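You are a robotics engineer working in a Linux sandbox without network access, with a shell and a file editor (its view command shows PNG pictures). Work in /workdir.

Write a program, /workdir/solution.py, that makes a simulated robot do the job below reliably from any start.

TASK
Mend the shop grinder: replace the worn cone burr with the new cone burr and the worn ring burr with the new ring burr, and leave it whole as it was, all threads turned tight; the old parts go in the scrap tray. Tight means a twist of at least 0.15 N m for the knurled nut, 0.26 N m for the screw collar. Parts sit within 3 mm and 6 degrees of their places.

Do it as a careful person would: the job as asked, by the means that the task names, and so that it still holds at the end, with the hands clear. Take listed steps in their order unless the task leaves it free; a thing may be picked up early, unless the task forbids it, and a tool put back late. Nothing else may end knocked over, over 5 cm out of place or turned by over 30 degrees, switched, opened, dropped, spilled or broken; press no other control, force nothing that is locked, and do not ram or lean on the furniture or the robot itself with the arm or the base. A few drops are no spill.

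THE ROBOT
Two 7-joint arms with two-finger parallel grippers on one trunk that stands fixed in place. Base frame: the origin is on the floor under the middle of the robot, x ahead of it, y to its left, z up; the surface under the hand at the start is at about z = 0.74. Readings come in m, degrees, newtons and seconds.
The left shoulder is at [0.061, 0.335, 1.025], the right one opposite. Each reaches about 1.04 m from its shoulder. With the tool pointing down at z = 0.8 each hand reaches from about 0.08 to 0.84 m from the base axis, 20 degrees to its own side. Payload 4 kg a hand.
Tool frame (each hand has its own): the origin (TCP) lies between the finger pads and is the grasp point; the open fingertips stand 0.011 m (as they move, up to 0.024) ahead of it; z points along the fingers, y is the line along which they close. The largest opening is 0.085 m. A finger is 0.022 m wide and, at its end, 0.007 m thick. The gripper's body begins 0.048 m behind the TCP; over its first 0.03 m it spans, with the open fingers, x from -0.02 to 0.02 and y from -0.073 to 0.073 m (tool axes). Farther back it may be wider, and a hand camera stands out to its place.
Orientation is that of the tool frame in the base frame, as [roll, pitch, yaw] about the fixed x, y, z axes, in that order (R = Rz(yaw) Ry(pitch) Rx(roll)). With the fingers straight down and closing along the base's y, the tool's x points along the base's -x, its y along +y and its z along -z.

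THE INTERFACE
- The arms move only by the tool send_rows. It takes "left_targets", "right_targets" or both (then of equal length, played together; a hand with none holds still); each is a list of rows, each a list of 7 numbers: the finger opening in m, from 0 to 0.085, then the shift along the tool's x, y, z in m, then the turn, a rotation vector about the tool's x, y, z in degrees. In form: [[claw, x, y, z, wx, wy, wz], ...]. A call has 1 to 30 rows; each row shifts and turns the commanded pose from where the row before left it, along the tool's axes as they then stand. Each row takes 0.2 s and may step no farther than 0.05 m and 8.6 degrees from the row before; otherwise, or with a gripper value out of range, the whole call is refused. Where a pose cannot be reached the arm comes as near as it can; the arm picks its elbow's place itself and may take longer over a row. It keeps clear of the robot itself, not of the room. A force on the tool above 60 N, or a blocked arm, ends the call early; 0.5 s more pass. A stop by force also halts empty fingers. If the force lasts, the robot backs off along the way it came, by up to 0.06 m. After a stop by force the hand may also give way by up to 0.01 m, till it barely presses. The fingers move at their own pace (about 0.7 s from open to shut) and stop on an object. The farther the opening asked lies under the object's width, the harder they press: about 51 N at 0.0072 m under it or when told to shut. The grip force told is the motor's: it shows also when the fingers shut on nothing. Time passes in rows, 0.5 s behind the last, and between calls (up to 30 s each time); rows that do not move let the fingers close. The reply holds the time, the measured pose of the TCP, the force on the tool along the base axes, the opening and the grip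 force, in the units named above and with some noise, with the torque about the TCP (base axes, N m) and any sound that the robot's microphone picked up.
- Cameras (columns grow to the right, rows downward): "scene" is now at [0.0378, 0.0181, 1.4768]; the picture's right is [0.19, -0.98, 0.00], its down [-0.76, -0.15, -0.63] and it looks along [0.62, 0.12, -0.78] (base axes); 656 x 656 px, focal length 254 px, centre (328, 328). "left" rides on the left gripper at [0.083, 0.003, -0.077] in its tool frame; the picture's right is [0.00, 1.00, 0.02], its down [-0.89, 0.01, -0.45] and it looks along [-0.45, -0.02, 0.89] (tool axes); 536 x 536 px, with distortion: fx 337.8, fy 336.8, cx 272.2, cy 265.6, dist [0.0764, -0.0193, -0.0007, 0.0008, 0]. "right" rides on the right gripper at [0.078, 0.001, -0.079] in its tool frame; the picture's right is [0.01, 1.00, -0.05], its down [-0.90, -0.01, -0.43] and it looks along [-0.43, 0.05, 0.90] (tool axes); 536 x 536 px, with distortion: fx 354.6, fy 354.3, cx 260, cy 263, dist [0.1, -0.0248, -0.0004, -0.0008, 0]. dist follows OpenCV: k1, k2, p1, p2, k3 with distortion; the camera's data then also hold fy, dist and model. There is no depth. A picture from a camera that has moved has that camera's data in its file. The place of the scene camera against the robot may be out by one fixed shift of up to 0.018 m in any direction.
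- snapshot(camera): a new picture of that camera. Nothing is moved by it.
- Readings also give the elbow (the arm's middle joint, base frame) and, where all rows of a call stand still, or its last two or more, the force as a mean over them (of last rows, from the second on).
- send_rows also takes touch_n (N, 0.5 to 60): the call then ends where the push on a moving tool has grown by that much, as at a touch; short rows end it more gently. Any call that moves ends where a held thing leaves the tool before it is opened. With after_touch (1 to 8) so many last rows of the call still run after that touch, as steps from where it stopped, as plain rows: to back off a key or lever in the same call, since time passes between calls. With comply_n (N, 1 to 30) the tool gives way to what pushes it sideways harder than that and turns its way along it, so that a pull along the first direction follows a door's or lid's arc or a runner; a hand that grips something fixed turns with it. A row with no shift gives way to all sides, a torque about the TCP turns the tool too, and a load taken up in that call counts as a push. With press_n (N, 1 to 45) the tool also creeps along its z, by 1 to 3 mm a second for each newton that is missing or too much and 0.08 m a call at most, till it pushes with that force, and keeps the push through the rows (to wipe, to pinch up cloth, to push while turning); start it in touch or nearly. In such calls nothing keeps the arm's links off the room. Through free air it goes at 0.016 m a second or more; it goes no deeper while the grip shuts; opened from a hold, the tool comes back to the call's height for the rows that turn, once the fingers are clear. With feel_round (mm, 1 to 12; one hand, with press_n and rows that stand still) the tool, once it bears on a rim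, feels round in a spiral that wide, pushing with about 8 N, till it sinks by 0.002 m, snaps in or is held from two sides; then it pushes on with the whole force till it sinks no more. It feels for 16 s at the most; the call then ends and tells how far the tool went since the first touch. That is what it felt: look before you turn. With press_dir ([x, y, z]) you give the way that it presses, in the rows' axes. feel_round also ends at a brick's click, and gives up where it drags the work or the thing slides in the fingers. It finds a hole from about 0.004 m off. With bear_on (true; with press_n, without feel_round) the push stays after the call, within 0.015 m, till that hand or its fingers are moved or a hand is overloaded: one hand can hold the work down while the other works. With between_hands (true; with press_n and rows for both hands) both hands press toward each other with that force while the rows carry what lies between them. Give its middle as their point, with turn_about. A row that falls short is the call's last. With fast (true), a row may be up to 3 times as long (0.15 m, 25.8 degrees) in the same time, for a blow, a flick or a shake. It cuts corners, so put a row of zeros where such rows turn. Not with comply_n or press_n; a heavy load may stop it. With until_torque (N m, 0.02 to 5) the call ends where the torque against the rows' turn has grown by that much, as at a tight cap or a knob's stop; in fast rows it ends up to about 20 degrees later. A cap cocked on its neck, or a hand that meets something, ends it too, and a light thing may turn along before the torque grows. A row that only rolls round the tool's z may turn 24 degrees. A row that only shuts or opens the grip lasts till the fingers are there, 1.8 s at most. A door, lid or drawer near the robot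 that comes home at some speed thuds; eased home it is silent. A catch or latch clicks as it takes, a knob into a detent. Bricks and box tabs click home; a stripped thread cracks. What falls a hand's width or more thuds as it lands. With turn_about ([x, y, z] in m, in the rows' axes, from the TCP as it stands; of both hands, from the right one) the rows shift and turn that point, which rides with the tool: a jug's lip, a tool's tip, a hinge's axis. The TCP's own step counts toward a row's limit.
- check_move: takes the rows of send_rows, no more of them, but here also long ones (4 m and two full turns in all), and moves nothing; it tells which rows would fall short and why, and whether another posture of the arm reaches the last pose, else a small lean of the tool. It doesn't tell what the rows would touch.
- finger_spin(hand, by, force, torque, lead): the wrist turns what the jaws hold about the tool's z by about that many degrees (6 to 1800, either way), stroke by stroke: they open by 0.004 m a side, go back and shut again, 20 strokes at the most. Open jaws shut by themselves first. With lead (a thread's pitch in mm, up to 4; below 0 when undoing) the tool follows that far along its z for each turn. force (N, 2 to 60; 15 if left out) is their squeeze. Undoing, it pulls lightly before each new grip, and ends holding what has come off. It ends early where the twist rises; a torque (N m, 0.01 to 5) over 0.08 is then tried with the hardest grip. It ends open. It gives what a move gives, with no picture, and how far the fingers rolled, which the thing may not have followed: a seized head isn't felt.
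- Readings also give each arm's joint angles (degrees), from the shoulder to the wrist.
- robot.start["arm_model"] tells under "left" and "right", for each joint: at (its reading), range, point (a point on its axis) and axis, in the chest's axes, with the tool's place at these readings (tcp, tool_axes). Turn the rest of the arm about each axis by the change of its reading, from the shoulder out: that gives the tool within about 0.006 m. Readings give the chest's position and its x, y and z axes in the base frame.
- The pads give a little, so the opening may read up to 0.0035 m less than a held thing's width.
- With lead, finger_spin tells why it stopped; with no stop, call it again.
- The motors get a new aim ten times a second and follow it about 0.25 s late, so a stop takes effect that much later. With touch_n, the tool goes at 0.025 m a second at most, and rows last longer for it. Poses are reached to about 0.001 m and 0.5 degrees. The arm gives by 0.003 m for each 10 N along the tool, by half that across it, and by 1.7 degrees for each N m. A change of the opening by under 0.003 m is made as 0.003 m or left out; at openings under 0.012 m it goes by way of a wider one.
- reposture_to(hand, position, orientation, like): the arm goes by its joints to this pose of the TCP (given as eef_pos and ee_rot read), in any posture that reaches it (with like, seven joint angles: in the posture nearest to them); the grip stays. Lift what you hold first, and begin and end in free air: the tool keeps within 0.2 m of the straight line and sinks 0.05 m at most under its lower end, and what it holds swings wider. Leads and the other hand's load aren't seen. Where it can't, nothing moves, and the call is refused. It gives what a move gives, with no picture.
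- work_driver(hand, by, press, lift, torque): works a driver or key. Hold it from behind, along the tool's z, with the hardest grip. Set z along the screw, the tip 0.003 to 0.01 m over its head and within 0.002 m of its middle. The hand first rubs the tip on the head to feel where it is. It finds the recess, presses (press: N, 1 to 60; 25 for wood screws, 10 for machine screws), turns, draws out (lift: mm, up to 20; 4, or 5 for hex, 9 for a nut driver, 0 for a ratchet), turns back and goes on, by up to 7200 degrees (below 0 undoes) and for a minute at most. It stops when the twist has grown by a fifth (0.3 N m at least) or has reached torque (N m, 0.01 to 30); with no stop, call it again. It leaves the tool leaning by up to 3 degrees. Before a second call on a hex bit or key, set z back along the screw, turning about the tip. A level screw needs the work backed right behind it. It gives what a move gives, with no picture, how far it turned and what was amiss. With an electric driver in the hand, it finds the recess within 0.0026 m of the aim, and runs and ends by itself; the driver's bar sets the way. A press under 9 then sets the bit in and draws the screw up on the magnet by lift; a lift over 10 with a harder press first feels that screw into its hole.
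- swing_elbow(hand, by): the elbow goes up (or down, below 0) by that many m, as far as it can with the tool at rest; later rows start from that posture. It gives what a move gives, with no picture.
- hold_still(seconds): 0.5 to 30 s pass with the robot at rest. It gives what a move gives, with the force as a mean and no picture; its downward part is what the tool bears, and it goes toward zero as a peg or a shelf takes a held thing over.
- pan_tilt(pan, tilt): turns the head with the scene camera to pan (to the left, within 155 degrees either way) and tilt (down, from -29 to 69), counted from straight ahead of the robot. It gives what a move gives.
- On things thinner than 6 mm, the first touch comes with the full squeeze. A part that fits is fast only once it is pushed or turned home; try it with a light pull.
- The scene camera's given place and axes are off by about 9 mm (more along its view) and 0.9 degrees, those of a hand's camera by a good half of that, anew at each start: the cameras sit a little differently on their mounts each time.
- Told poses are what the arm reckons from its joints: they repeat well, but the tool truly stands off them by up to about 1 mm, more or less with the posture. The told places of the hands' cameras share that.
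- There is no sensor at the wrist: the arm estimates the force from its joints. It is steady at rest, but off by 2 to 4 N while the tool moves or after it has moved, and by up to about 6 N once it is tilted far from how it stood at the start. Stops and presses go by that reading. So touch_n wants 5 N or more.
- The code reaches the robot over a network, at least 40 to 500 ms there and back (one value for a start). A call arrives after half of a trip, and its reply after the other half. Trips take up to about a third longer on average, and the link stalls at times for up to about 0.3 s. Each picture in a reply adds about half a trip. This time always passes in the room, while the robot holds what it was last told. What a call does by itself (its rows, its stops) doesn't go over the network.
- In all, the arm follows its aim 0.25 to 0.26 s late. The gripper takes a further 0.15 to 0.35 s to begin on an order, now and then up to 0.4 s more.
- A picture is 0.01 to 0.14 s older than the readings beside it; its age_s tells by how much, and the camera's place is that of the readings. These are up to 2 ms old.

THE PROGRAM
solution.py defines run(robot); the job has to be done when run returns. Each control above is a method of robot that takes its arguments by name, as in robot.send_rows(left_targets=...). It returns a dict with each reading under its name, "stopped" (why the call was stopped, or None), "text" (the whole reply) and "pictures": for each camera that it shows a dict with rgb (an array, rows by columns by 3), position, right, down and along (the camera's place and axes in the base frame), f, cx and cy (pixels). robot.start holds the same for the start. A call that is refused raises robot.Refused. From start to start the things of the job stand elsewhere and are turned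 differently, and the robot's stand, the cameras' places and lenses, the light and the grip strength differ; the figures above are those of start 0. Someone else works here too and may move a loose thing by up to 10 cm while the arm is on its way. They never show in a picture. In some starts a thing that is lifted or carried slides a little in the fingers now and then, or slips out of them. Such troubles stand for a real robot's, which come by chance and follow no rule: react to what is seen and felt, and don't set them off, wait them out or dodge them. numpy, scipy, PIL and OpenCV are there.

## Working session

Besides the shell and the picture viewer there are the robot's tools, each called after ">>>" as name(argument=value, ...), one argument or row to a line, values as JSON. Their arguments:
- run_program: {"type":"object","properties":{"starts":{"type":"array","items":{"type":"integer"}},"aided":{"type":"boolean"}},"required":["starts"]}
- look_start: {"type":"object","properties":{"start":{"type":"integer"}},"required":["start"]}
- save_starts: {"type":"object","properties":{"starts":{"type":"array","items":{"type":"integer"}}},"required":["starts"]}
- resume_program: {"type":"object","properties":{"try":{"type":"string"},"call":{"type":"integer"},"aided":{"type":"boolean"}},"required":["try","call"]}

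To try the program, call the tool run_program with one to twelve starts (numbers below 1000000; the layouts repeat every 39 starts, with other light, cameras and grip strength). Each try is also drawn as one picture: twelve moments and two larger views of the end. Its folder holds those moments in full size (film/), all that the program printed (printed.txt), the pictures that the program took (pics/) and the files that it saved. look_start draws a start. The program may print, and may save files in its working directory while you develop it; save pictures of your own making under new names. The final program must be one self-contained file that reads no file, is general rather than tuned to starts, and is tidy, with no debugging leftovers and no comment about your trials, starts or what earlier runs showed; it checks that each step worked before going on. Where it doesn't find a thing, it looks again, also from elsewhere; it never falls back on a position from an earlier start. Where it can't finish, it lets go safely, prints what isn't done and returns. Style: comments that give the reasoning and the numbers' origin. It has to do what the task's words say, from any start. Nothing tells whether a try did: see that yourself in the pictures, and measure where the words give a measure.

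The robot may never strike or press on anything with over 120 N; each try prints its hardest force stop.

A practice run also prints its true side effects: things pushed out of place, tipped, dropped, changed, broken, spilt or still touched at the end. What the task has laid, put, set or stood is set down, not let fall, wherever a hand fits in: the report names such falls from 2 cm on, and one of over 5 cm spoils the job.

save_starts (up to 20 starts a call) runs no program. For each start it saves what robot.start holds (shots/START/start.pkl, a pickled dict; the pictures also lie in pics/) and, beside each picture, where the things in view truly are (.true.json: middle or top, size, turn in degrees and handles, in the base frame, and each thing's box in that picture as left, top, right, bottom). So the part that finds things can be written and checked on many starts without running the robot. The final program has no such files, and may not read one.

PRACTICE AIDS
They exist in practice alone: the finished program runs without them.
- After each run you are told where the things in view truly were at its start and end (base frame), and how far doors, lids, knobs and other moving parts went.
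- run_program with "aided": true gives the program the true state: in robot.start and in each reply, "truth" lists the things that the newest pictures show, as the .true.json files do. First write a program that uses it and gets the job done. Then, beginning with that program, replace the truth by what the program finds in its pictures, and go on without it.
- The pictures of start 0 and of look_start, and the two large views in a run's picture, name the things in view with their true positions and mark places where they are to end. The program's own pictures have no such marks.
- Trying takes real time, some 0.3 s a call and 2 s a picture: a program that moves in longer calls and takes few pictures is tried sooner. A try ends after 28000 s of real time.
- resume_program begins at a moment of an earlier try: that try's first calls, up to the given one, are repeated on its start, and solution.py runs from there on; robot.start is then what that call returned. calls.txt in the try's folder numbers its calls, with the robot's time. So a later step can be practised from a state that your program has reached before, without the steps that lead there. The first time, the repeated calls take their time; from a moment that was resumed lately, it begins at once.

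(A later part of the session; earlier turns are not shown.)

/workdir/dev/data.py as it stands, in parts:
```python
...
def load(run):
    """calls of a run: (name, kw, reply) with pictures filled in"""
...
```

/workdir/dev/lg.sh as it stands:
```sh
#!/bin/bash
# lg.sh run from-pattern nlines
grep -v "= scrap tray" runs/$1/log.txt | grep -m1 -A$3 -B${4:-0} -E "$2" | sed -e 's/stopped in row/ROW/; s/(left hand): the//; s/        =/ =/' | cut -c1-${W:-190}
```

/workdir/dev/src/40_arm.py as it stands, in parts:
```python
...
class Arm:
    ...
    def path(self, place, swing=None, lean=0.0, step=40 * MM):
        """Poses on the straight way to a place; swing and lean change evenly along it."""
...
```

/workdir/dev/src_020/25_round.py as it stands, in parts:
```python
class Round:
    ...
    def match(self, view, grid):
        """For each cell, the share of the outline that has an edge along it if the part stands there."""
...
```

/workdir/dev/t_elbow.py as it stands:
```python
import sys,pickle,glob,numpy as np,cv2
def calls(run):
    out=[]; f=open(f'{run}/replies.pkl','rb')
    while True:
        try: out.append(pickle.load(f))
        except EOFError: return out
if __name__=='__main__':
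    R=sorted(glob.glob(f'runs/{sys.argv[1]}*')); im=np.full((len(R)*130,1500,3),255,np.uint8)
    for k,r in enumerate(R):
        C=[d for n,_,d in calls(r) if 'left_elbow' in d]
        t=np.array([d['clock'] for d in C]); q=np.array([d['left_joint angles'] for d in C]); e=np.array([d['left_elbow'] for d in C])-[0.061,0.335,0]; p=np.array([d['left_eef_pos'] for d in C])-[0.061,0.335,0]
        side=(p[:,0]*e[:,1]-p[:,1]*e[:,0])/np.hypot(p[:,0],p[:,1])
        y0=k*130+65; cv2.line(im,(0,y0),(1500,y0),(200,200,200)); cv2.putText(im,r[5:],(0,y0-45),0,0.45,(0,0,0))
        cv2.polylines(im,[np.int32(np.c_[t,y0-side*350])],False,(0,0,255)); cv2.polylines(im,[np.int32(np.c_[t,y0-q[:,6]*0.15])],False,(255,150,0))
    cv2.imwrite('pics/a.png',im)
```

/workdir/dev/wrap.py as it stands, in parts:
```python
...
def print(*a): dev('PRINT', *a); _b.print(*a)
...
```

```bash
cd /workdir && awk '/^carry worn ring burr 1/{p=1} p' runs/021_start28/log.txt | grep -vE "^ +[0-9]+ (snap|send)|= (hopper|bean|finger|outlet|slotted|thick|steel)" | cut -c1-150 | head -90; grep -n "left the tool" runs/021_start28/log.txt runs/021_start31/log.txt | cut -c1-230
```

```text
carry worn ring burr 1 elbow 0.0771
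travel [0.4183 0.0145 1.16  ] 180 0.0 level 0.41
  486 repo n= c= {'hand': 'left' 'position': [0.41833945574353093 0.014518310399927736 1.16] 'orientation': [180.0 0.0 -41.887502360998745] 'like': [n
travel [0.628  0.0091 0.9376] 180.0 0.0 level 0.411
top worn ring burr True [0.4889 0.0813 0.334 ]
travel [0.628  0.0091 0.9354] 180.0 0.0 level 0.186
grip worn ring burr 0.0
travel [0.7817 0.2122 0.886 ] 180.0 0.0 level 0.217
PRINT Beginning this step anew, as the worn ring burr slipped out of the fingers.
PRINT Beginning this step anew, as the arm was stopped (stopped in row 1 (left hand): the held thing left the tool; the commanded pose is now the meas
carry worn ring burr 3 elbow -0.0141
travel [0.7307 0.2216 0.9926] 225.0 13.6867 level 0.26
        = worn ring burr [0.793, 0.226, 0.764] yaw -76.0 tilt 0 [0.753, 0.776]
travel [0.7307 0.2216 0.9926] 135.0 13.6867 level 0.243
inspect worn ring burr 0.25 [0.58 0.6  0.69 0.73 0.72 0.68 0.6  0.51 0.46]
inspect dz 5.4423 [0.93 0.76]
VS worn ring burr [0.7939 0.2262 0.7552] [0.9 0.2 2.2]
pick worn ring burr 180 4.8019 -0.006
travel [0.7886 0.227  0.8341] 180 4.8019 level 0.283
        = worn ring burr [0.795, 0.225, 0.764] yaw -76.0 tilt 0 [0.753, 0.775]
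        = scrap tray [0.781, 0.188, 0.764] yaw -99.0 tilt 0 [0.749, 0.778]
        = worn ring burr [0.793, 0.225, 0.764] yaw -76.0 tilt 0 [0.753, 0.776]
        = scrap tray [0.78, 0.188, 0.764] yaw -98.0 tilt 0 [0.749, 0.778]
travel [0.7848 0.2276 0.8393] 210.0 5.8316 level 0.29
travel [0.7848 0.2276 0.8393] 120.0 5.8316 level 0.29
inspect worn ring burr 0.09 [0.35 0.43 0.55 0.76 0.58 0.41 0.34 0.3  0.31]
inspect dz 4.4445 [0.87 0.61]
VS worn ring burr [0.7937 0.2247 0.7542] [ 0.7 -0.3  1.2]
pick worn ring burr 180 4.7998 -0.006
travel [0.7885 0.2255 0.8331] 180 4.7998 level 0.28
        = worn ring burr [0.795, 0.223, 0.764] yaw -76.0 tilt 0 [0.753, 0.775]
        = scrap tray [0.781, 0.187, 0.764] yaw -98.0 tilt 0 [0.749, 0.778]
        = worn ring burr [0.793, 0.222, 0.764] yaw -76.0 tilt 0 [0.753, 0.776]
        = scrap tray [0.779, 0.186, 0.764] yaw -98.0 tilt 0 [0.749, 0.778]
travel [0.7847 0.2261 0.8393] 210.0 5.8511 level 0.28
travel [0.7847 0.2261 0.8393] 120.0 5.8511 level 0.29
inspect worn ring burr 0.09 [0.37 0.42 0.57 0.8  0.59 0.42 0.36 0.31 0.31]
inspect dz 4.3374 [0.89 0.77]
VS worn ring burr [0.7932 0.2224 0.7541] [0.2 0.4 1.1]
pick worn ring burr 180 4.7626 -0.006
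travel [0.788  0.2232 0.833 ] 180 4.7626 level 0.28
        = worn ring burr [0.793, 0.221, 0.764] yaw -76.0 tilt 0 [0.753, 0.776]
        = scrap tray [0.78, 0.184, 0.764] yaw -98.0 tilt 0 [0.749, 0.778]
        = worn ring burr [0.794, 0.221, 0.764] yaw -76.0 tilt 0 [0.753, 0.776]
travel [0.7842 0.2238 0.8393] 210.0 5.8164 level 0.27
travel [0.7842 0.2238 0.8393] 120.0 5.8164 level 0.09
inspect worn ring burr 0.09 [0.39 0.44 0.6  0.77 0.55 0.43 0.36 0.31 0.31]
inspect dz 4.2452 [0.85 0.67]
VS worn ring burr [0.7945 0.2209 0.754 ] [ 0.5 -0.1  1. ]
pick worn ring burr 180 5.0359 -0.006
travel [0.789  0.2218 0.8328] 180 5.0359 level 0.09
        = worn ring burr [0.795, 0.221, 0.764] yaw -76.0 tilt 0 [0.753, 0.776]
        = scrap tray [0.781, 0.184, 0.764] yaw -98.0 tilt 0 [0.749, 0.778]
        = worn ring burr [0.796, 0.22, 0.764] yaw -76.0 tilt 0 [0.753, 0.776]
        = scrap tray [0.782, 0.184, 0.764] yaw -99.0 tilt 0 [0.749, 0.778]
        = worn ring burr [0.796, 0.22, 0.764] yaw -77.0 tilt 0 [0.753, 0.776]
travel [0.7851 0.2224 0.8392] 210.0 6.09 level 0.089
travel [0.7851 0.2224 0.8392] 120.0 6.09 level 0.09
inspect worn ring burr 0.09 [0.37 0.45 0.61 0.75 0.53 0.42 0.36 0.31 0.3 ]
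inspect dz 4.0728 [0.84 0.56]
VS worn ring burr [0.7965 0.2203 0.7538] [0.5 0.3 0.8]
pick worn ring burr 180 5.418 -0.006
travel [0.7906 0.2213 0.8326] 180 5.418 level 0.09
        = worn ring burr [0.798, 0.217, 0.764] yaw -77.0 tilt 0 [0.753, 0.775]
        = scrap tray [0.783, 0.181, 0.764] yaw -99.0 tilt 0 [0.749, 0.778]
        = worn ring burr [0.795, 0.215, 0.764] yaw -76.0 tilt 0 [0.753, 0.776]
        = scrap tray [0.782, 0.179, 0.764] yaw -99.0 tilt 0 [0.749, 0.778]
PRINT Beginning this step anew, as the worn ring burr could not be picked up.
carry worn ring burr 4 elbow -0.0001
travel [0.7865 0.2219 0.8392] 210.0 6.4734 level 0.113
travel [0.7865 0.2219 0.8392] 120.0 6.4734 level 0.089
inspect worn ring burr 0.09 [0.37 0.44 0.58 0.78 0.58 0.43 0.38 0.34 0.33]
inspect dz 4.2786 [0.85 0.84]
VS worn ring burr [0.7958 0.2154 0.754 ] [0.8 0.4 1. ]
pick worn ring burr 180 5.4347 -0.006
travel [0.7899 0.2164 0.8328] 180 5.4347 level 0.089
        = worn ring burr [0.796, 0.215, 0.764] yaw -76.0 tilt 0 [0.753, 0.776]
        = worn ring burr [0.796, 0.215, 0.764] yaw -77.0 tilt 0 [0.753, 0.776]
        = worn ring burr [0.796, 0.213, 0.764] yaw -77.0 tilt 0 [0.753, 0.776]
        = scrap tray [0.782, 0.177, 0.764] yaw -99.0 tilt 0 [0.749, 0.778]
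        = worn ring burr [0.794, 0.212, 0.764] yaw -76.0 tilt 0 [0.753, 0.776]
        = scrap tray [0.78, 0.175, 0.764] yaw -98.0 tilt 0 [0.749, 0.778]
travel [0.7858 0.217  0.8392] 210.0 6.4856 level 0.089
travel [0.7858 0.217  0.8392] 120.0 6.4856 level 0.089
inspect worn ring burr 0.09 [0.37 0.43 0.54 0.74 0.61 0.43 0.36 0.33 0.33]
inspect dz 4.6102 [0.9  0.47]
VS worn ring burr [0.7948 0.2117 0.7543] [ 0.8 -0.3  1.3]
pick worn ring burr 180 5.3621 -0.006
travel [0.789  0.2127 0.8332] 180 5.3621 level 0.089
        = scrap tray [0.781, 0.175, 0.764] yaw -98.0 tilt 0 [0.749, 0.778]
runs/021_start28/log.txt:772:  506 send n=9 c=38.4  t=765.0 p=[0.7833 0.2128 0.9662] r=[179.6 -10.1 -9.5] w=0.0381 g=0.0 F=[1.2 0.5 -0.8] T=[-0.21 -0.07 -0.07] q3=14.2 stopped in row 9 (left hand): the held thing left the tool; th
runs/021_start28/log.txt:774:  507 send n=9 c=38.4  t=765.6 p=[0.7834 0.2124 0.9701] r=[179.6 -10.2 -9.5] w=0.0381 g=0.0 F=[0.7 0.7 -1.0] T=[-0.13 0.01 0.01] q3=14.2 stopped in row 1 (left hand): the held thing left the tool; the 
runs/021_start28/log.txt:775:PRINT Beginning this step anew, as the arm was stopped (stopped in row 1 (left hand): the held thing left the tool; the commanded pose is now the measured one).
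runs/021_start31/log.txt:1900:  1188 send n=9 c=17.4  t=1916.3 p=[0.5218 -0.0439 0.8945] r=[179.9 -0.5 -39.4] w=0.014 g=0.1 F=[1.6 -0.2 0.1] T=[-0.1 0.24 0.22] q3=-3.8 stopped in row 4 (left hand): the held thing left the tool; th
```

```bash
cd /workdir && awk '/^top worn ring/{p=1} p' runs/021_start8/log.txt | grep -E "^(sighting|inspect|VS|pick)" | head -12 | cut -c1-170; grep -B3 -A1 -m1 "60 N" runs/021_start8/log.txt | cut -c1-260; W=170 dev/lg.sh 021_start31 "left the tool" 2 6
```

```text
sighting worn ring burr [0.6607 0.1292] 0.4562
inspect worn ring burr 0.09 [0.73 0.49 0.44 0.39 0.34 0.34 0.34 0.33 0.3 ]
inspect dz -2.5725 [0.81 0.73]
VS worn ring burr [0.6696 0.1142 0.7392] [  86.6 -143.8 -116.8]
pick worn ring burr 135.0 0.0 0.0047
VS worn ring burr [0.6641 0.4802 0.7428] [  81.1  222.2 -113.2]
VS nut [0.587  0.1076 0.74  ] [-0.   0.6 -0. ]
VS spacer [0.6188 0.06   0.7374] [-0.2  1.  -2.6]
sighting worn cone burr [0.5723 0.3301] 0.5689
sighting worn cone burr [0.5948 0.1861] 0.5594
inspect worn cone burr 0.17 [0.17 0.15 0.14 0.13 0.14 0.14 0.14 0.15 0.17]
inspect worn cone burr 0.17 [0.26 0.25 0.22 0.23 0.23 0.25 0.26 0.25 0.27]
  1185 send n=5 c=41.4 {'touch_n': 6} t=1911.9 p=[0.5232 -0.044 0.7734] r=[179.9 -0.3 -39.3] w=0.0412 g=0.0 F=[-0.7 2.4 2.0] T=[-0.61 -0.17 0.26] q3=-3.2  
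  1186 send n=1 c=17.4  t=1913.9 p=[0.5231 -0.044 0.7734] r=[179.9 -0.3 -39.4] w=0.0252 g=93.4 F=[-1.3 1.9 2.4] T=[-0.53 -0.25 0.23] q3=-3.2  
grip lid -0.2
  1187 send n=3 c=17.4  t=1915.0 p=[0.5224 -0.0436 0.7928] r=[179.9 -0.3 -39.3] w=0.0252 g=92.9 F=[-0.8 1.5 -0.7] T=[-0.44 -0.19 0.06] q3=-3.3  
 = hopper lid [0.522, -0.044, 0.767] yaw -113.0 tilt 0 [0.751, 0.784]
travel [0.6357 0.1057 1.0494] 180.2513 0.0 level 0.318
  1188 send n=9 c=17.4  t=1916.3 p=[0.5218 -0.0439 0.8945] r=[179.9 -0.5 -39.4] w=0.014 g=0.1 F=[1.6 -0.2 0.1] T=[-0.1 0.24 0.22] q3=-3.8 ROW 4  held thing left the tool;
 = hopper lid [0.52, -0.045, 0.748] yaw -113.0 tilt 0 [0.731, 0.765]
PRINT Beginning this step anew, as the lid slipped out of the fingers.
```

```bash
cd /workdir && grep -n "scrap tray" runs/021_start28/log.txt | tail -5 | cut -c1-100; tail -32 runs/021_start28/log.txt | grep -v "= worn" | cut -c1-200 | head -24; grep -n -i "force" runs/021_start8/log.txt | grep -v fing | cut -c1-240 | head -3; python - <<'E'
import json,glob
S=set()
for f in glob.glob('shots/*/pics/*scene.true.json')+glob.glob('shots/*/*scene.true.json'):
    j=json.load(open(f)); j=j if isinstance(j,list) else j.get('things',[])
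    for t in j:
        if t['name']=='scrap tray' and 'size' in t: S.add(tuple(t['size']))
print(sorted(S)[:4],sorted(S)[-3:])
E
```

```text
1039:        = scrap tray [0.665, 0.125, 0.772] yaw -106.0 tilt 7 [0.749, 0.795]
1042:        = scrap tray [0.666, 0.125, 0.772] yaw -106.0 tilt 7 [0.749, 0.795]
1072:        = scrap tray [0.653, 0.135, 0.772] yaw -119.0 tilt 7 [0.749, 0.796]
1076:        = scrap tray [0.652, 0.135, 0.772] yaw -119.0 tilt 7 [0.749, 0.796]
1102:        = scrap tray [0.652, 0.136, 0.772] yaw -120.0 tilt 7 [0.749, 0.796]
  674 send n=4 c=85.0  t=1003.5 p=[0.6873 0.167 0.8392] r=[-179.5 0.1 -60.0] w=0.0852 g=0.1 F=[1.9 1.0 0.3] T=[-0.16 0.16 -0.14] q3=-11.9  
  675 send n=1 c=85.0  t=1004.4 p=[0.6874 0.167 0.8394] r=[-179.5 0.1 -59.9] w=0.0852 g=0.2 F=[1.8 1.0 0.3] T=[-0.16 0.15 -0.13] q3=-11.8  
  676 snapshot {'camera': 'left'}
travel [0.6878 0.1679 0.8397] 225.0 0.0 level 0.09
  677 send n=11 c=85.0  t=1007.5 p=[0.6878 0.1673 0.8396] r=[179.9 -0.1 30.2] w=0.0852 g=0.1 F=[-0.4 -1.7 1.2] T=[0.21 -0.19 -0.22] q3=7.3  
  678 send n=1 c=85.0  t=1008.3 p=[0.6879 0.1673 0.8396] r=[179.9 -0.1 30.0] w=0.0852 g=0.0 F=[-0.3 -1.6 1.3] T=[0.19 -0.16 -0.21] q3=7.3  
  679 snapshot {'camera': 'left'}
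inspect worn ring burr 0.09 [0.37 0.39 0.43 0.47 0.51 0.57 0.61 0.46 0.38]
inspect dz 9.6565 [0.48 0.62]
VS worn ring burr [0.6889 0.1687 0.7594] [1.9 0.7 7.4]
pick worn ring burr 165.0 0.0 0.01
travel [0.6889 0.1687 0.8385] 165.0 0.0 level 0.09
  680 send n=8 c=62.4  t=1010.9 p=[0.6884 0.169 0.8396] r=[-179.8 -0.2 -30.0] w=0.0621 g=0.1 F=[0.2 -0.9 -0.1] T=[0.22 -0.01 -0.04] q3=-5.5  
  681 send n=1 c=62.4  t=1011.7 p=[0.6882 0.1688 0.8382] r=[-179.8 -0.2 -29.8] w=0.0621 g=0.1 F=[0.3 -0.5 0.1] T=[0.17 -0.01 -0.04] q3=-5.5  
  682 send n=7 c=62.4 {'touch_n': 6} t=1013.8 p=[0.689 0.1688 0.8081] r=[-179.8 -0.2 -29.8] w=0.0621 g=0.0 F=[0.0 -1.1 0.1] T=[0.18 0.04 -0.13] q3=-5.3  
  683 send n=1 c=62.4  t=1014.6 p=[0.6885 0.1688 0.8062] r=[180.0 0.3 -29.8] w=0.0621 g=0.1 F=[0.6 -0.2 0.1] T=[-0.01 0.04 -0.08] q3=-5.4  
  684 send n=2 c=62.4 {'touch_n': 6} t=1015.6 p=[0.6889 0.1685 0.8003] r=[180.0 0.2 -29.8] w=0.0621 g=0.1 F=[0.2 -0.4 -0.2] T=[0.02 -0.02 -0.09] q3=-5.3  
  685 send n=1 c=62.4  t=1016.5 p=[0.6888 0.1687 0.7989] r=[180.0 0.2 -29.8] w=0.0621 g=0.0 F=[0.7 -0.8 0.5] T=[0.04 0.01 0.01] q3=-5.3  
  686 send n=5 c=62.4 {'touch_n': 6} t=1018.1 p=[0.6889 0.1689 0.7925] r=[180.0 0.3 -29.8] w=0.0621 g=0.0 F=[1.3 -1.0 -0.4] T=[0.12 0.22 -0.01] q3=-5.3  
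  687 send n=1 c=38.4  t=1023.8 p=[0.6893 0.1702 0.7935] r=[-180.0 -0.3 -29.7] w=0.0503 g=62.9 F=[2.0 2.0 0.6] T=[-0.01 0.16 -0.04] q3=-5.4  
        = hopper lid [0.668, 0.269, 0.765] yaw -156.0 tilt 0 [0.749, 0.781]
        = scrap tray [0.652, 0.136, 0.772] yaw -120.0 tilt 7 [0.749, 0.796]
grip worn ring burr 3.9
  688 send n=1 c=62.4  t=1025.0 p=[0.6878 0.1683 0.7923] r=[179.9 -0.3 -30.2] w=0.0621 g=0.2 F=[2.6 0.4 -0.8] T=[-0.05 0.36 -0.14] q3=-5.5  
37:  20 send n=30 c=0.0 {'touch_n': 6} t=44.6 p=[0.5823 0.2589 1.0343] r=[-179.9 -0.1 36.6] w=0.0 g=55.5 F=[0.3 0.6 2.6] T=[-0.14 0.05 -0.09] q3=27.7 stopped in row 29 (left hand): the force on the tool changed by as muc 
161:  101 send n=7 c=14.0 {'touch_n': 6} t=147.1 p=[0.5834 0.2576 1.0348] r=[179.8 0.0 -8.5] w=0.014 g=0.0 F=[-1.3 1.4 1.7] T=[-0.29 -0.19 -0.02] q3=10.0 stopped in row 7 (left hand): the force on the tool changed by as much 
200:  121 send n=13 c=16.1 {'touch_n': 6} t=177.0 p=[0.4552 0.384 0.7799] r=[179.8 0.0 7.4] w=0.024 g=64.5 F=[-1.2 2.6 1.0] T=[-0.31 -0.19 -0.09] q3=10.0 stopped in row 8 (left hand): the force on the tool changed by as much 
[(0.13, 0.095), (0.131, 0.102), (0.131, 0.106), (0.131, 0.107)] [(0.149, 0.107), (0.151, 0.099), (0.155, 0.105, 0.031)]
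```

```bash
cd /workdir && grep -n "scrap tray" runs/021_start28/log.txt | sed -n '/0.781, 0.175/,$p' | head -3| cut -c1-100; n=$(grep -n "scrap tray" runs/021_start28/log.txt | grep -m1 -E "\[0\.(6|7[0-6])" | cut -d: -f1); sed -n "$((n-9)),$((n))p" runs/021_start28/log.txt | cut -c1-220; python - <<'E'
import sys; sys.path.insert(0,'dev')
from t_elbow import *
C=calls('runs/021_start8')
for i,(n,k,d) in enumerate(C):
    if '60' in (d.get('stopped') or ''): print(i,d['stopped'][:200])
import json
for r in sorted(glob.glob('runs/021*')):
    for n,k,d in calls(r):
        t=[t for t in d.get('truth') or [] if t['name']=='scrap tray' and 'centre' in t]
        if t: print(r[9:],t[0].get('size'),end='; '); break
E
```

```text
971:        = scrap tray [0.781, 0.175, 0.764] yaw -98.0 tilt 0 [0.749, 0.778]
975:        = scrap tray [0.781, 0.174, 0.764] yaw -98.0 tilt 0 [0.749, 0.778]
978:        = scrap tray [0.78, 0.174, 0.764] yaw -98.0 tilt 0 [0.749, 0.778]
  1 send n= c=  t=3.0 p=[0.4077 0.2131 1.1497] r=[180.0 0.1 -179.9] w=0.0852 g=0.1 F=[-0.2 0.4 -0.2] T=[0.05 -0.07 0.18] q3=-12.1  
        = steel arm [0.471, -0.398, 0.769] yaw -8.0 tilt 3 [0.749, 0.79]
  2 snapshot {'camera': 'scene'}
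coarse [0.6532 0.015 ] 0.4939
  3 repo n= c= {'hand': 'left' 'position': [0.42660823813393556 0.023984540241808183 1.16] 'orientation': [180.0 0.0 -40.38713372109194] 'like': [np.float64(52.387133721091935) 20 15 70 0 90 0]} t=11.8 p=[0.4267 0.0241 1
  4 send n=6 c=85.0  t=14.5 p=[0.628 0.0385 1.1575] r=[180.0 -20.0 -27.5] w=0.0852 g=0.0 F=[0.6 0.6 0.4] T=[-0.01 0.07 -0.08] q3=14.0  
  5 send n=1 c=85.0  t=16.1 p=[0.6289 0.0386 1.157] r=[180.0 -19.9 -27.5] w=0.0852 g=0.1 F=[0.9 1.2 0.5] T=[-0.07 0.0 -0.08] q3=14.0  
  6 snapshot {'camera': 'left'}
  7 send n=8 c=85.0  t=18.9 p=[0.6263 0.0234 1.0902] r=[-175.9 -4.0 -73.9] w=0.0852 g=0.1 F=[-0.7 0.2 0.1] T=[-0.14 -0.04 -0.01] q3=6.4  
        = scrap tray [0.78, 0.189, 0.764] yaw -98.0 tilt 0 [0.749, 0.778]
890 stopped in row 1 (left hand): the force on the tool passed its limit at 60 N (the readings are from after the stop); the commanded pose is now the measured one
start1 [0.15, 0.106, 0.031]; start2 [0.152, 0.111, 0.032]; start23 [0.149, 0.119, 0.032]; start28 [0.144, 0.113, 0.029]; start3 [0.144, 0.111, 0.031]; start31 [0.155, 0.115, 0.028]; start4 [0.15, 0.113, 0.028]; start5 [0.144, 0.107, 0.03]; start6 [0.148, 0.11, 0.031]; start7 [0.154, 0.106, 0.028]; start8 [0.14, 0.104, 0.03]; start9 [0.158, 0.108, 0.03]; 
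```

```bash
cd /workdir && n=$(grep -n "scrap tray" runs/021_start28/log.txt | grep -m1 -E "tray \[0\.(6|7[0-6])" | cut -d: -f1); sed -n "$((n-9)),$((n))p" runs/021_start28/log.txt | cut -c1-190; W=190 dev/lg.sh 021_start8 "^  890 " 1 7 | grep -v "^ ="
```

```text
  642 send n=3 c=38.4  t=956.9 p=[0.7922 0.2116 0.8061] r=[179.8 -5.2 -9.6] w=0.0485 g=54.4 F=[1.3 -0.7 -2.9] T=[0.1 0.1 -0.13] q3=-0.8  
        = worn ring burr [0.793, 0.21, 0.783] yaw -74.0 tilt 0 [0.771, 0.794]
        = scrap tray [0.777, 0.165, 0.782] yaw -100.0 tilt 0 [0.767, 0.797]
travel [0.6791 0.1552 0.8838] 180 5.1665 level 0.134
  643 send n=3 c=38.4  t=958.2 p=[0.7912 0.2115 0.8818] r=[179.9 -7.7 -9.6] w=0.0485 g=54.2 F=[0.8 -0.7 -3.7] T=[0.11 0.06 -0.06] q3=-0.9  
        = worn ring burr [0.793, 0.209, 0.858] yaw -74.0 tilt 2 [0.846, 0.871]
        = scrap tray [0.777, 0.165, 0.857] yaw -100.0 tilt 2 [0.841, 0.874]
  644 send n=5 c=38.4  t=959.8 p=[0.6822 0.167 0.8863] r=[-179.4 -5.9 -15.3] w=0.0485 g=54.5 F=[7.6 11.4 1.2] T=[0.05 0.34 -0.01] q3=-2.1  
        = worn ring burr [0.683, 0.165, 0.863] yaw -80.0 tilt 1 [0.851, 0.875]
        = scrap tray [0.663, 0.122, 0.862] yaw -105.0 tilt 1 [0.846, 0.877]
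grip worn cone burr -8.4
  888 send n=1 c=38.0  t=1426.4 p=[0.5841 0.2576 0.9047] r=[-179.8 -0.3 -8.5] w=0.0376 g=0.1 F=[0.7 1.0 1.3] T=[-0.15 0.04 0.11] q3=8.0  
  889 send n=1 c=38.0  t=1427.3 p=[0.5832 0.258 0.9014] r=[-180.0 0.0 -8.5] w=0.0376 g=0.1 F=[-0.5 1.2 5.0] T=[-0.3 0.01 0.05] q3=7.8  
  890 send n=1 c=14.0  t=1428.6 p=[0.5836 0.2582 0.9048] r=[-180.0 0.1 -8.4] w=0.0136 g=0.1 F=[-0.1 2.5 4.3] T=[-0.29 -0.05 0.04] q3=7.9 ROW 1  force on the tool passed its limit a 
```

```bash
cd /workdir && cat > dev/sum.py <<'E'
import sys,glob,re,numpy as np,collections
def nums(s): return [float(x) for x in re.findall(r'-?\d+\.?\d*(?:e-?\d+)?',s)]
G=collections.defaultdict(list)
for r in sorted(sum([glob.glob(f'runs/{a}*') for a in sys.argv[1:]],[])):
    out=[]; el=[]; rep=0
    for l in open(r+'/log.txt'):
        m=re.match(r'(grip|set|seat|top|pick|inspect) ([a-z ]+)',l); n=nums(l)
        if m:
            name=''.join(w[:3] if w not in('new','worn') else w[0] for w in m.group(2).split() if w!='burr')
            if m.group(1)=='seat': out.append(f"{name if not (n[0] or n[1]) else ''}{n[-1]:+.1f}")
            elif m.group(1)=='inspect': G['inspect',name].append(n[0] if name=='dz' else max(n[1:]))
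            else: G[m.group(1),name].append(n[-1]*(1000 if m.group(1)=='pick' else 1))
        elif l.startswith('lined'): G['lined',''].append(np.hypot(n[1],n[2]))
        elif l.startswith('carry'): el.append(n[-1])
        elif ' repo ' in l: rep+=1
        if l.startswith('refused') or 'leant' in l or 'out of reach' in l or 'sound' in l: out.append('!!'+l.split()[0]+' '+l.strip()[-70:])
    print(r[5:],f'elbow {min(el,default=0):.2f} {max(el,default=0):.2f} x{rep}',' '.join(out)[:400])
for k in ('grip','set','top','pick','inspect','lined'):
    print(k,'; '.join(f"{n} "+'/'.join(f'{x:.2g}' for x in np.percentile(v,[0,10,50,90,100])) for (a,n),v in G.items() if a==k))
E
python dev/sum.py 021
```

```text
021_start1 elbow -0.04 0.03 x2 ncon-0.2 ncon-0.1 spa-0.2 nut-1.5 nrin-1.2 nrin-0.5 nrin-0.1 col+0.2 hop-0.3 lid-1.1
021_start2 elbow -0.06 0.04 x2 ncon-0.3 spa-0.3 nut-1.0 nrin-0.7 col+0.1 hop+0.2 lid-0.8
021_start23 elbow -0.03 0.02 x1 ncon+20.1 +21.7 -1.2 ncon-0.1 spa+0.8 spa-0.0 nut-0.1 nrin-0.5 col+0.8 hop-1.0 lid-0.5 lid-0.2
021_start28 elbow -0.02 0.08 x2 
021_start3 elbow -0.05 0.04 x3 ncon+0.2 spa+1.2 nut+0.6 nrin+0.5 col+1.7 hop-0.4 lid+0.6
021_start31 elbow -0.02 0.03 x2 ncon+1.0 spa+1.3 nut-2.4 nrin+1.0 col+1.0 hop-0.2 lid-0.0 lid-0.1
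021_start4 elbow -0.09 0.09 x5 
021_start5 elbow -0.03 0.08 x2 !!41 mething up to 36 N' 'hardest press of base trunk or arm so far: 35 N'] !!42 mething up to 40 N' 'hardest press of base trunk or arm so far: 40 N'] !!44 mething up to 38 N' 'hardest press of base trunk or arm so far: 40 N'] !!45 mething up to 24 N' 'hardest press of base trunk or arm so far: 40 N'] ncon-0.3 spa+0.5 nut-1.2 nrin-0.3 col-0.0 hop-0.4 lid-0.8
021_start6 elbow -0.03 0.03 x2 ncon-0.1 ncon+0.1 ncon+0.0 spa-0.4 nut-0.9 nrin-0.6 col-0.1 hop+0.0 lid-1.4
021_start7 elbow -0.15 0.01 x3 
021_start8 elbow -0.04 0.03 x2 
021_start9 elbow -0.04 0.03 x2 ncon+0.8 spa+1.7 nut+1.4 nrin+0.6 col+1.5 hop+0.4 lid+0.8
grip lid -0.4/-0.3/-0.2/-0.1/0; hop -1.1/-1.1/-0.2/0.52/0.7; col -0.6/-0.6/0/0.5/0.5; wrin -1/-0.17/0/3.4/3.9; nut -0.9/-0.9/-0.7/-0.1/0.4; spa -1.2/-0.84/-0.6/-0.1/0.3; wcon -10/-8.4/-8/0.22/6.8; ncon -0.2/-0.14/0.05/0.1/0.1; nrin -1.3/-0.76/-0.2/0.31/0.4
set lid -1.4/-1.3/0.19/1/1.7; hop -1.3/-0.95/0.57/1.2/1.4; col -2.2/-1.7/-0.84/0.43/0.84; wrin -0.69/-0.64/1.3/2.5/3.9; nut -1.3/-0.99/0.65/1.5/2.7; spa -3.1/-2.4/-0.81/-0.11/0.84; wcon -0.074/0.35/1.5/2/2.1; ncon 0.44/0.46/0.56/0.66/0.68
top lid -0.82/-0.45/0/0.95/1.4; col -1.3/-0.99/-0.1/0.39/0.73; wrin -0.71/-0.61/0.13/1.3/1.6; nut -1.2/-0.71/0.1/0.35/0.53; spa -1.3/-1.2/-0.25/0.28/0.83; wcon -0.46/-0.37/0.1/1.1/1.2; ncon -0.2/-0.1/0/0.2/0.5; nrin -0.4/-0.4/-0.2/-0.01/0
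pick ncon -14/-6.6/8.7/20/26; spa 15/19/26/32/32; nut 13/14/21/26/29; nrin -3.6/-2.5/20/32/44; col 24/25/26/34/47; hop 26/27/34/47/48; lid 29/46/55/60/62; wrin -6/-6/-6/10/10; wcon -6/-5.6/-4/-2.4/-2
inspect hop 0.55/0.58/0.61/0.68/0.71; dz -2.6/-0.12/0.62/2.9/9.7; nut 0.22/0.23/0.75/0.8/0.85; ncon 0.59/0.69/0.85/0.9/0.93; spa 0.3/0.34/0.36/0.78/0.79; nrin 0.62/0.64/0.79/0.89/0.92; col 0.62/0.7/0.76/0.8/0.8; lid 0.73/0.77/0.83/0.85/0.87; wrin 0.25/0.26/0.45/0.77/0.8; wcon 0.16/0.19/0.28/0.55/0.56
lined  0.037/0.12/0.26/0.8/1.2
```

```bash
cd /workdir && python - <<'E'
import sys; sys.path.insert(0,'dev')
from t_elbow import *
import re
C=calls('runs/021_start5')
for i in list(range(26,48)):
    n,k,d=C[i]
    if 'left_elbow' in d and n!='snapshot' and len(k.get('left_targets',[0,0]))>1: print(i,d['left_eef_pos'],d['left_elbow'],d['left_joint angles'],[l[:50] for l in d['text'].split('\n') if 'leant' in l])
for r in sorted(glob.glob('runs/02[01]*')):
    C=calls(r); h,bare,axis,mount,sc=pickle.load(open(r+'/bench.pkl','rb'))
    back=[float(l.split()[1]) for l in open(r+'/log.txt') if re.match(r'back [\d.]+$',l)][0]
    left=np.array([-np.sin(np.radians(back)),np.cos(np.radians(back)),0])
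    e=np.array([(np.array(d['left_elbow'])-axis)@left if 'left_elbow' in d else -1 for n,k,d in C])
    print(r[5:],'shoulder',round((np.array([.061,.335,0])-axis)@left,2),'elbow survey',e[4:50].max().round(2),'job',e[50:].max().round(2),e[50:].argmax()+50)
E
```

```text
26 [0.5004, 0.2201, 1.1174] [0.189, 0.2651, 1.4199] [29.1, 19.7, 23.8, 70.4, -8.1, 91.5, 8.1] []
29 [0.3243, -0.0328, 1.1249] [0.0821, 0.308, 1.4439] [55.6, 4.1, 2.2, 91.1, -0.5, 64.9, 1.1] []
32 [0.4874, -0.1482, 1.1238] [0.202, 0.1571, 1.3811] [52.0, 32.0, 8.6, 51.9, -5.8, 76.5, 3.6] []
35 [0.5676, 0.0616, 1.1242] [0.1881, 0.239, 1.4149] [37.5, 21.6, 16.3, 69.0, -8.4, 70.4, 6.7] []
38 [0.5432, 0.32, 1.1234] [0.125, 0.311, 1.4402] [21.6, 8.8, 25.5, 86.7, -6.4, 65.5, 6.8] []
41 [0.2941, 0.3155, 1.121] [-0.1091, 0.4199, 1.4001] [26.5, -27.2, 10.9, 114.5, 9.2, 73.2, -12.2] ['the left upper arm leant on something, up to 36 N']
44 [0.2927, 0.3162, 1.1597] [-0.1078, 0.4191, 1.4001] [26.3, -27.0, 10.5, 107.5, 8.6, 79.7, -11.6] ['the left upper arm leant on something, up to 38 N']
45 [0.4616, 0.0703, 1.1597] [0.1969, 0.2277, 1.409] [38.7, 23.8, 11.1, 55.5, -4.5, 101.2, 4.0] ['the left upper arm leant on something, up to 24 N']
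46 [0.4619, 0.071, 1.16] [0.1968, 0.2281, 1.41] [38.5, 23.7, 11.0, 55.6, -4.7, 101.1, 4.1] []
47 [0.4562, 0.181, 1.1601] [0.159, 0.2779, 1.4312] [30.6, 15.1, 14.7, 68.2, -3.9, 97.0, 4.6] []
020_start1 shoulder 0.16 elbow survey 0.21 job 0.29 194
020_start14 shoulder 0.16 elbow survey 0.16 job 0.24 602
020_start25 shoulder 0.12 elbow survey 0.12 job 0.18 725
020_start28 shoulder 0.18 elbow survey 0.17 job 0.23 67
020_start29 shoulder 0.11 elbow survey 0.11 job 0.23 659
020_start31 shoulder 0.18 elbow survey 0.18 job 0.27 745
020_start34 shoulder 0.11 elbow survey 0.15 job 0.18 615
020_start38 shoulder 0.15 elbow survey 0.23 job 0.22 745
021_start1 shoulder 0.16 elbow survey 0.16 job 0.26 983
021_start2 shoulder 0.16 elbow survey 0.2 job 0.19 771
021_start23 shoulder 0.13 elbow survey 0.14 job 0.17 756
021_start28 shoulder 0.18 elbow survey 0.17 job 0.25 173
021_start3 shoulder 0.17 elbow survey 0.21 job 0.22 664
021_start31 shoulder 0.18 elbow survey 0.18 job 0.28 1138
021_start4 shoulder 0.2 elbow survey 0.2 job 0.2 497
021_start5 shoulder 0.19 elbow survey 0.29 job 0.19 747
021_start6 shoulder 0.2 elbow survey 0.2 job 0.25 553
021_start7 shoulder 0.13 elbow survey 0.14 job 0.22 581
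021_start8 shoulder 0.16 elbow survey 0.18 job 0.23 145
021_start9 shoulder 0.11 elbow survey 0.11 job 0.17 1190
```

```bash
cd /workdir && cat > dev/t_wall.py <<'E'
import sys; sys.path.insert(0,'dev')
from t_elbow import *
import re
for r in sorted(glob.glob(f'runs/{sys.argv[1]}*')):
    C=calls(r); h,bare,axis,mount,sc=pickle.load(open(r+'/bench.pkl','rb'))
    back=[float(l.split()[1]) for l in open(r+'/log.txt') if re.match(r'back [\d.]+$',l)][0]
    left=np.array([-np.sin(np.radians(back)),np.cos(np.radians(back)),0])
    e=np.array([(np.array(d['left_elbow'])-axis)@left if 'left_elbow' in d else -1 for n,k,d in C]); e[:4]=0
    i=e.argmax(); d=C[i][2]; p=np.array(d['left_eef_pos'])
    if e[i]>float(sys.argv[2]): print(r[5:],'sh',round((np.array([.061,.335,0])-axis)@left,2),'elbow',e[i].round(3),'call',i,'tcp left',round((p-axis)@left,2),'R',np.hypot(p[0]-.061,p[1]-.335).round(2),'z',p[2],np.round(d['left_joint angles']))
E
python dev/t_wall.py '02[01]' 0.22; python dev/t_elbow.py 021_start[1369]
```

```text
020_start1 sh 0.16 elbow 0.293 call 194 tcp left 0.07 R 0.44 z 0.9925 [-26.  37. -70.  90.  36.  77.  58.]
020_start14 sh 0.16 elbow 0.243 call 602 tcp left 0.25 R 0.58 z 0.8552 [-11.  47. -12.  73.  10.  61.  68.]
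020_start28 sh 0.18 elbow 0.233 call 67 tcp left 0.24 R 0.6 z 0.7903 [ 5. 54. -4. 70.  4. 56. 89.]
020_start29 sh 0.11 elbow 0.232 call 659 tcp left 0.26 R 0.57 z 0.9007 [-37.  44. -18.  70.  13.  68. 127.]
020_start31 sh 0.18 elbow 0.266 call 745 tcp left 0.26 R 0.63 z 0.8209 [ -9.  57. -15.  58.  13.  67.  83.]
020_start38 sh 0.15 elbow 0.228 call 43 tcp left 0.15 R 0.24 z 1.1256 [ 19. -27.  12. 114.  10.  73. -14.]
021_start1 sh 0.16 elbow 0.259 call 983 tcp left 0.25 R 0.58 z 0.8352 [-13.  49. -16.  73.  14.  59.  82.]
021_start28 sh 0.18 elbow 0.25 call 173 tcp left 0.25 R 0.61 z 0.7901 [ 3. 55. -8. 68.  7. 58. 71.]
021_start31 sh 0.18 elbow 0.282 call 1138 tcp left 0.25 R 0.58 z 0.8882 [-14.  47. -23.  68.  18.  68. 108.]
021_start5 sh 0.19 elbow 0.293 call 41 tcp left 0.15 R 0.23 z 1.121 [ 26. -27.  11. 114.   9.  73. -12.]
021_start6 sh 0.2 elbow 0.249 call 553 tcp left 0.24 R 0.58 z 0.8283 [-11.  49.  -8.  72.   7.  59.  56.]
021_start7 sh 0.13 elbow 0.221 call 581 tcp left 0.07 R 0.53 z 0.9014 [-23.  45. -43.  80.  32.  68.  97.]
021_start8 sh 0.16 elbow 0.23 call 145 tcp left 0.22 R 0.54 z 0.8421 [-23.  44. -12.  82.  10.  55. 128.]
```

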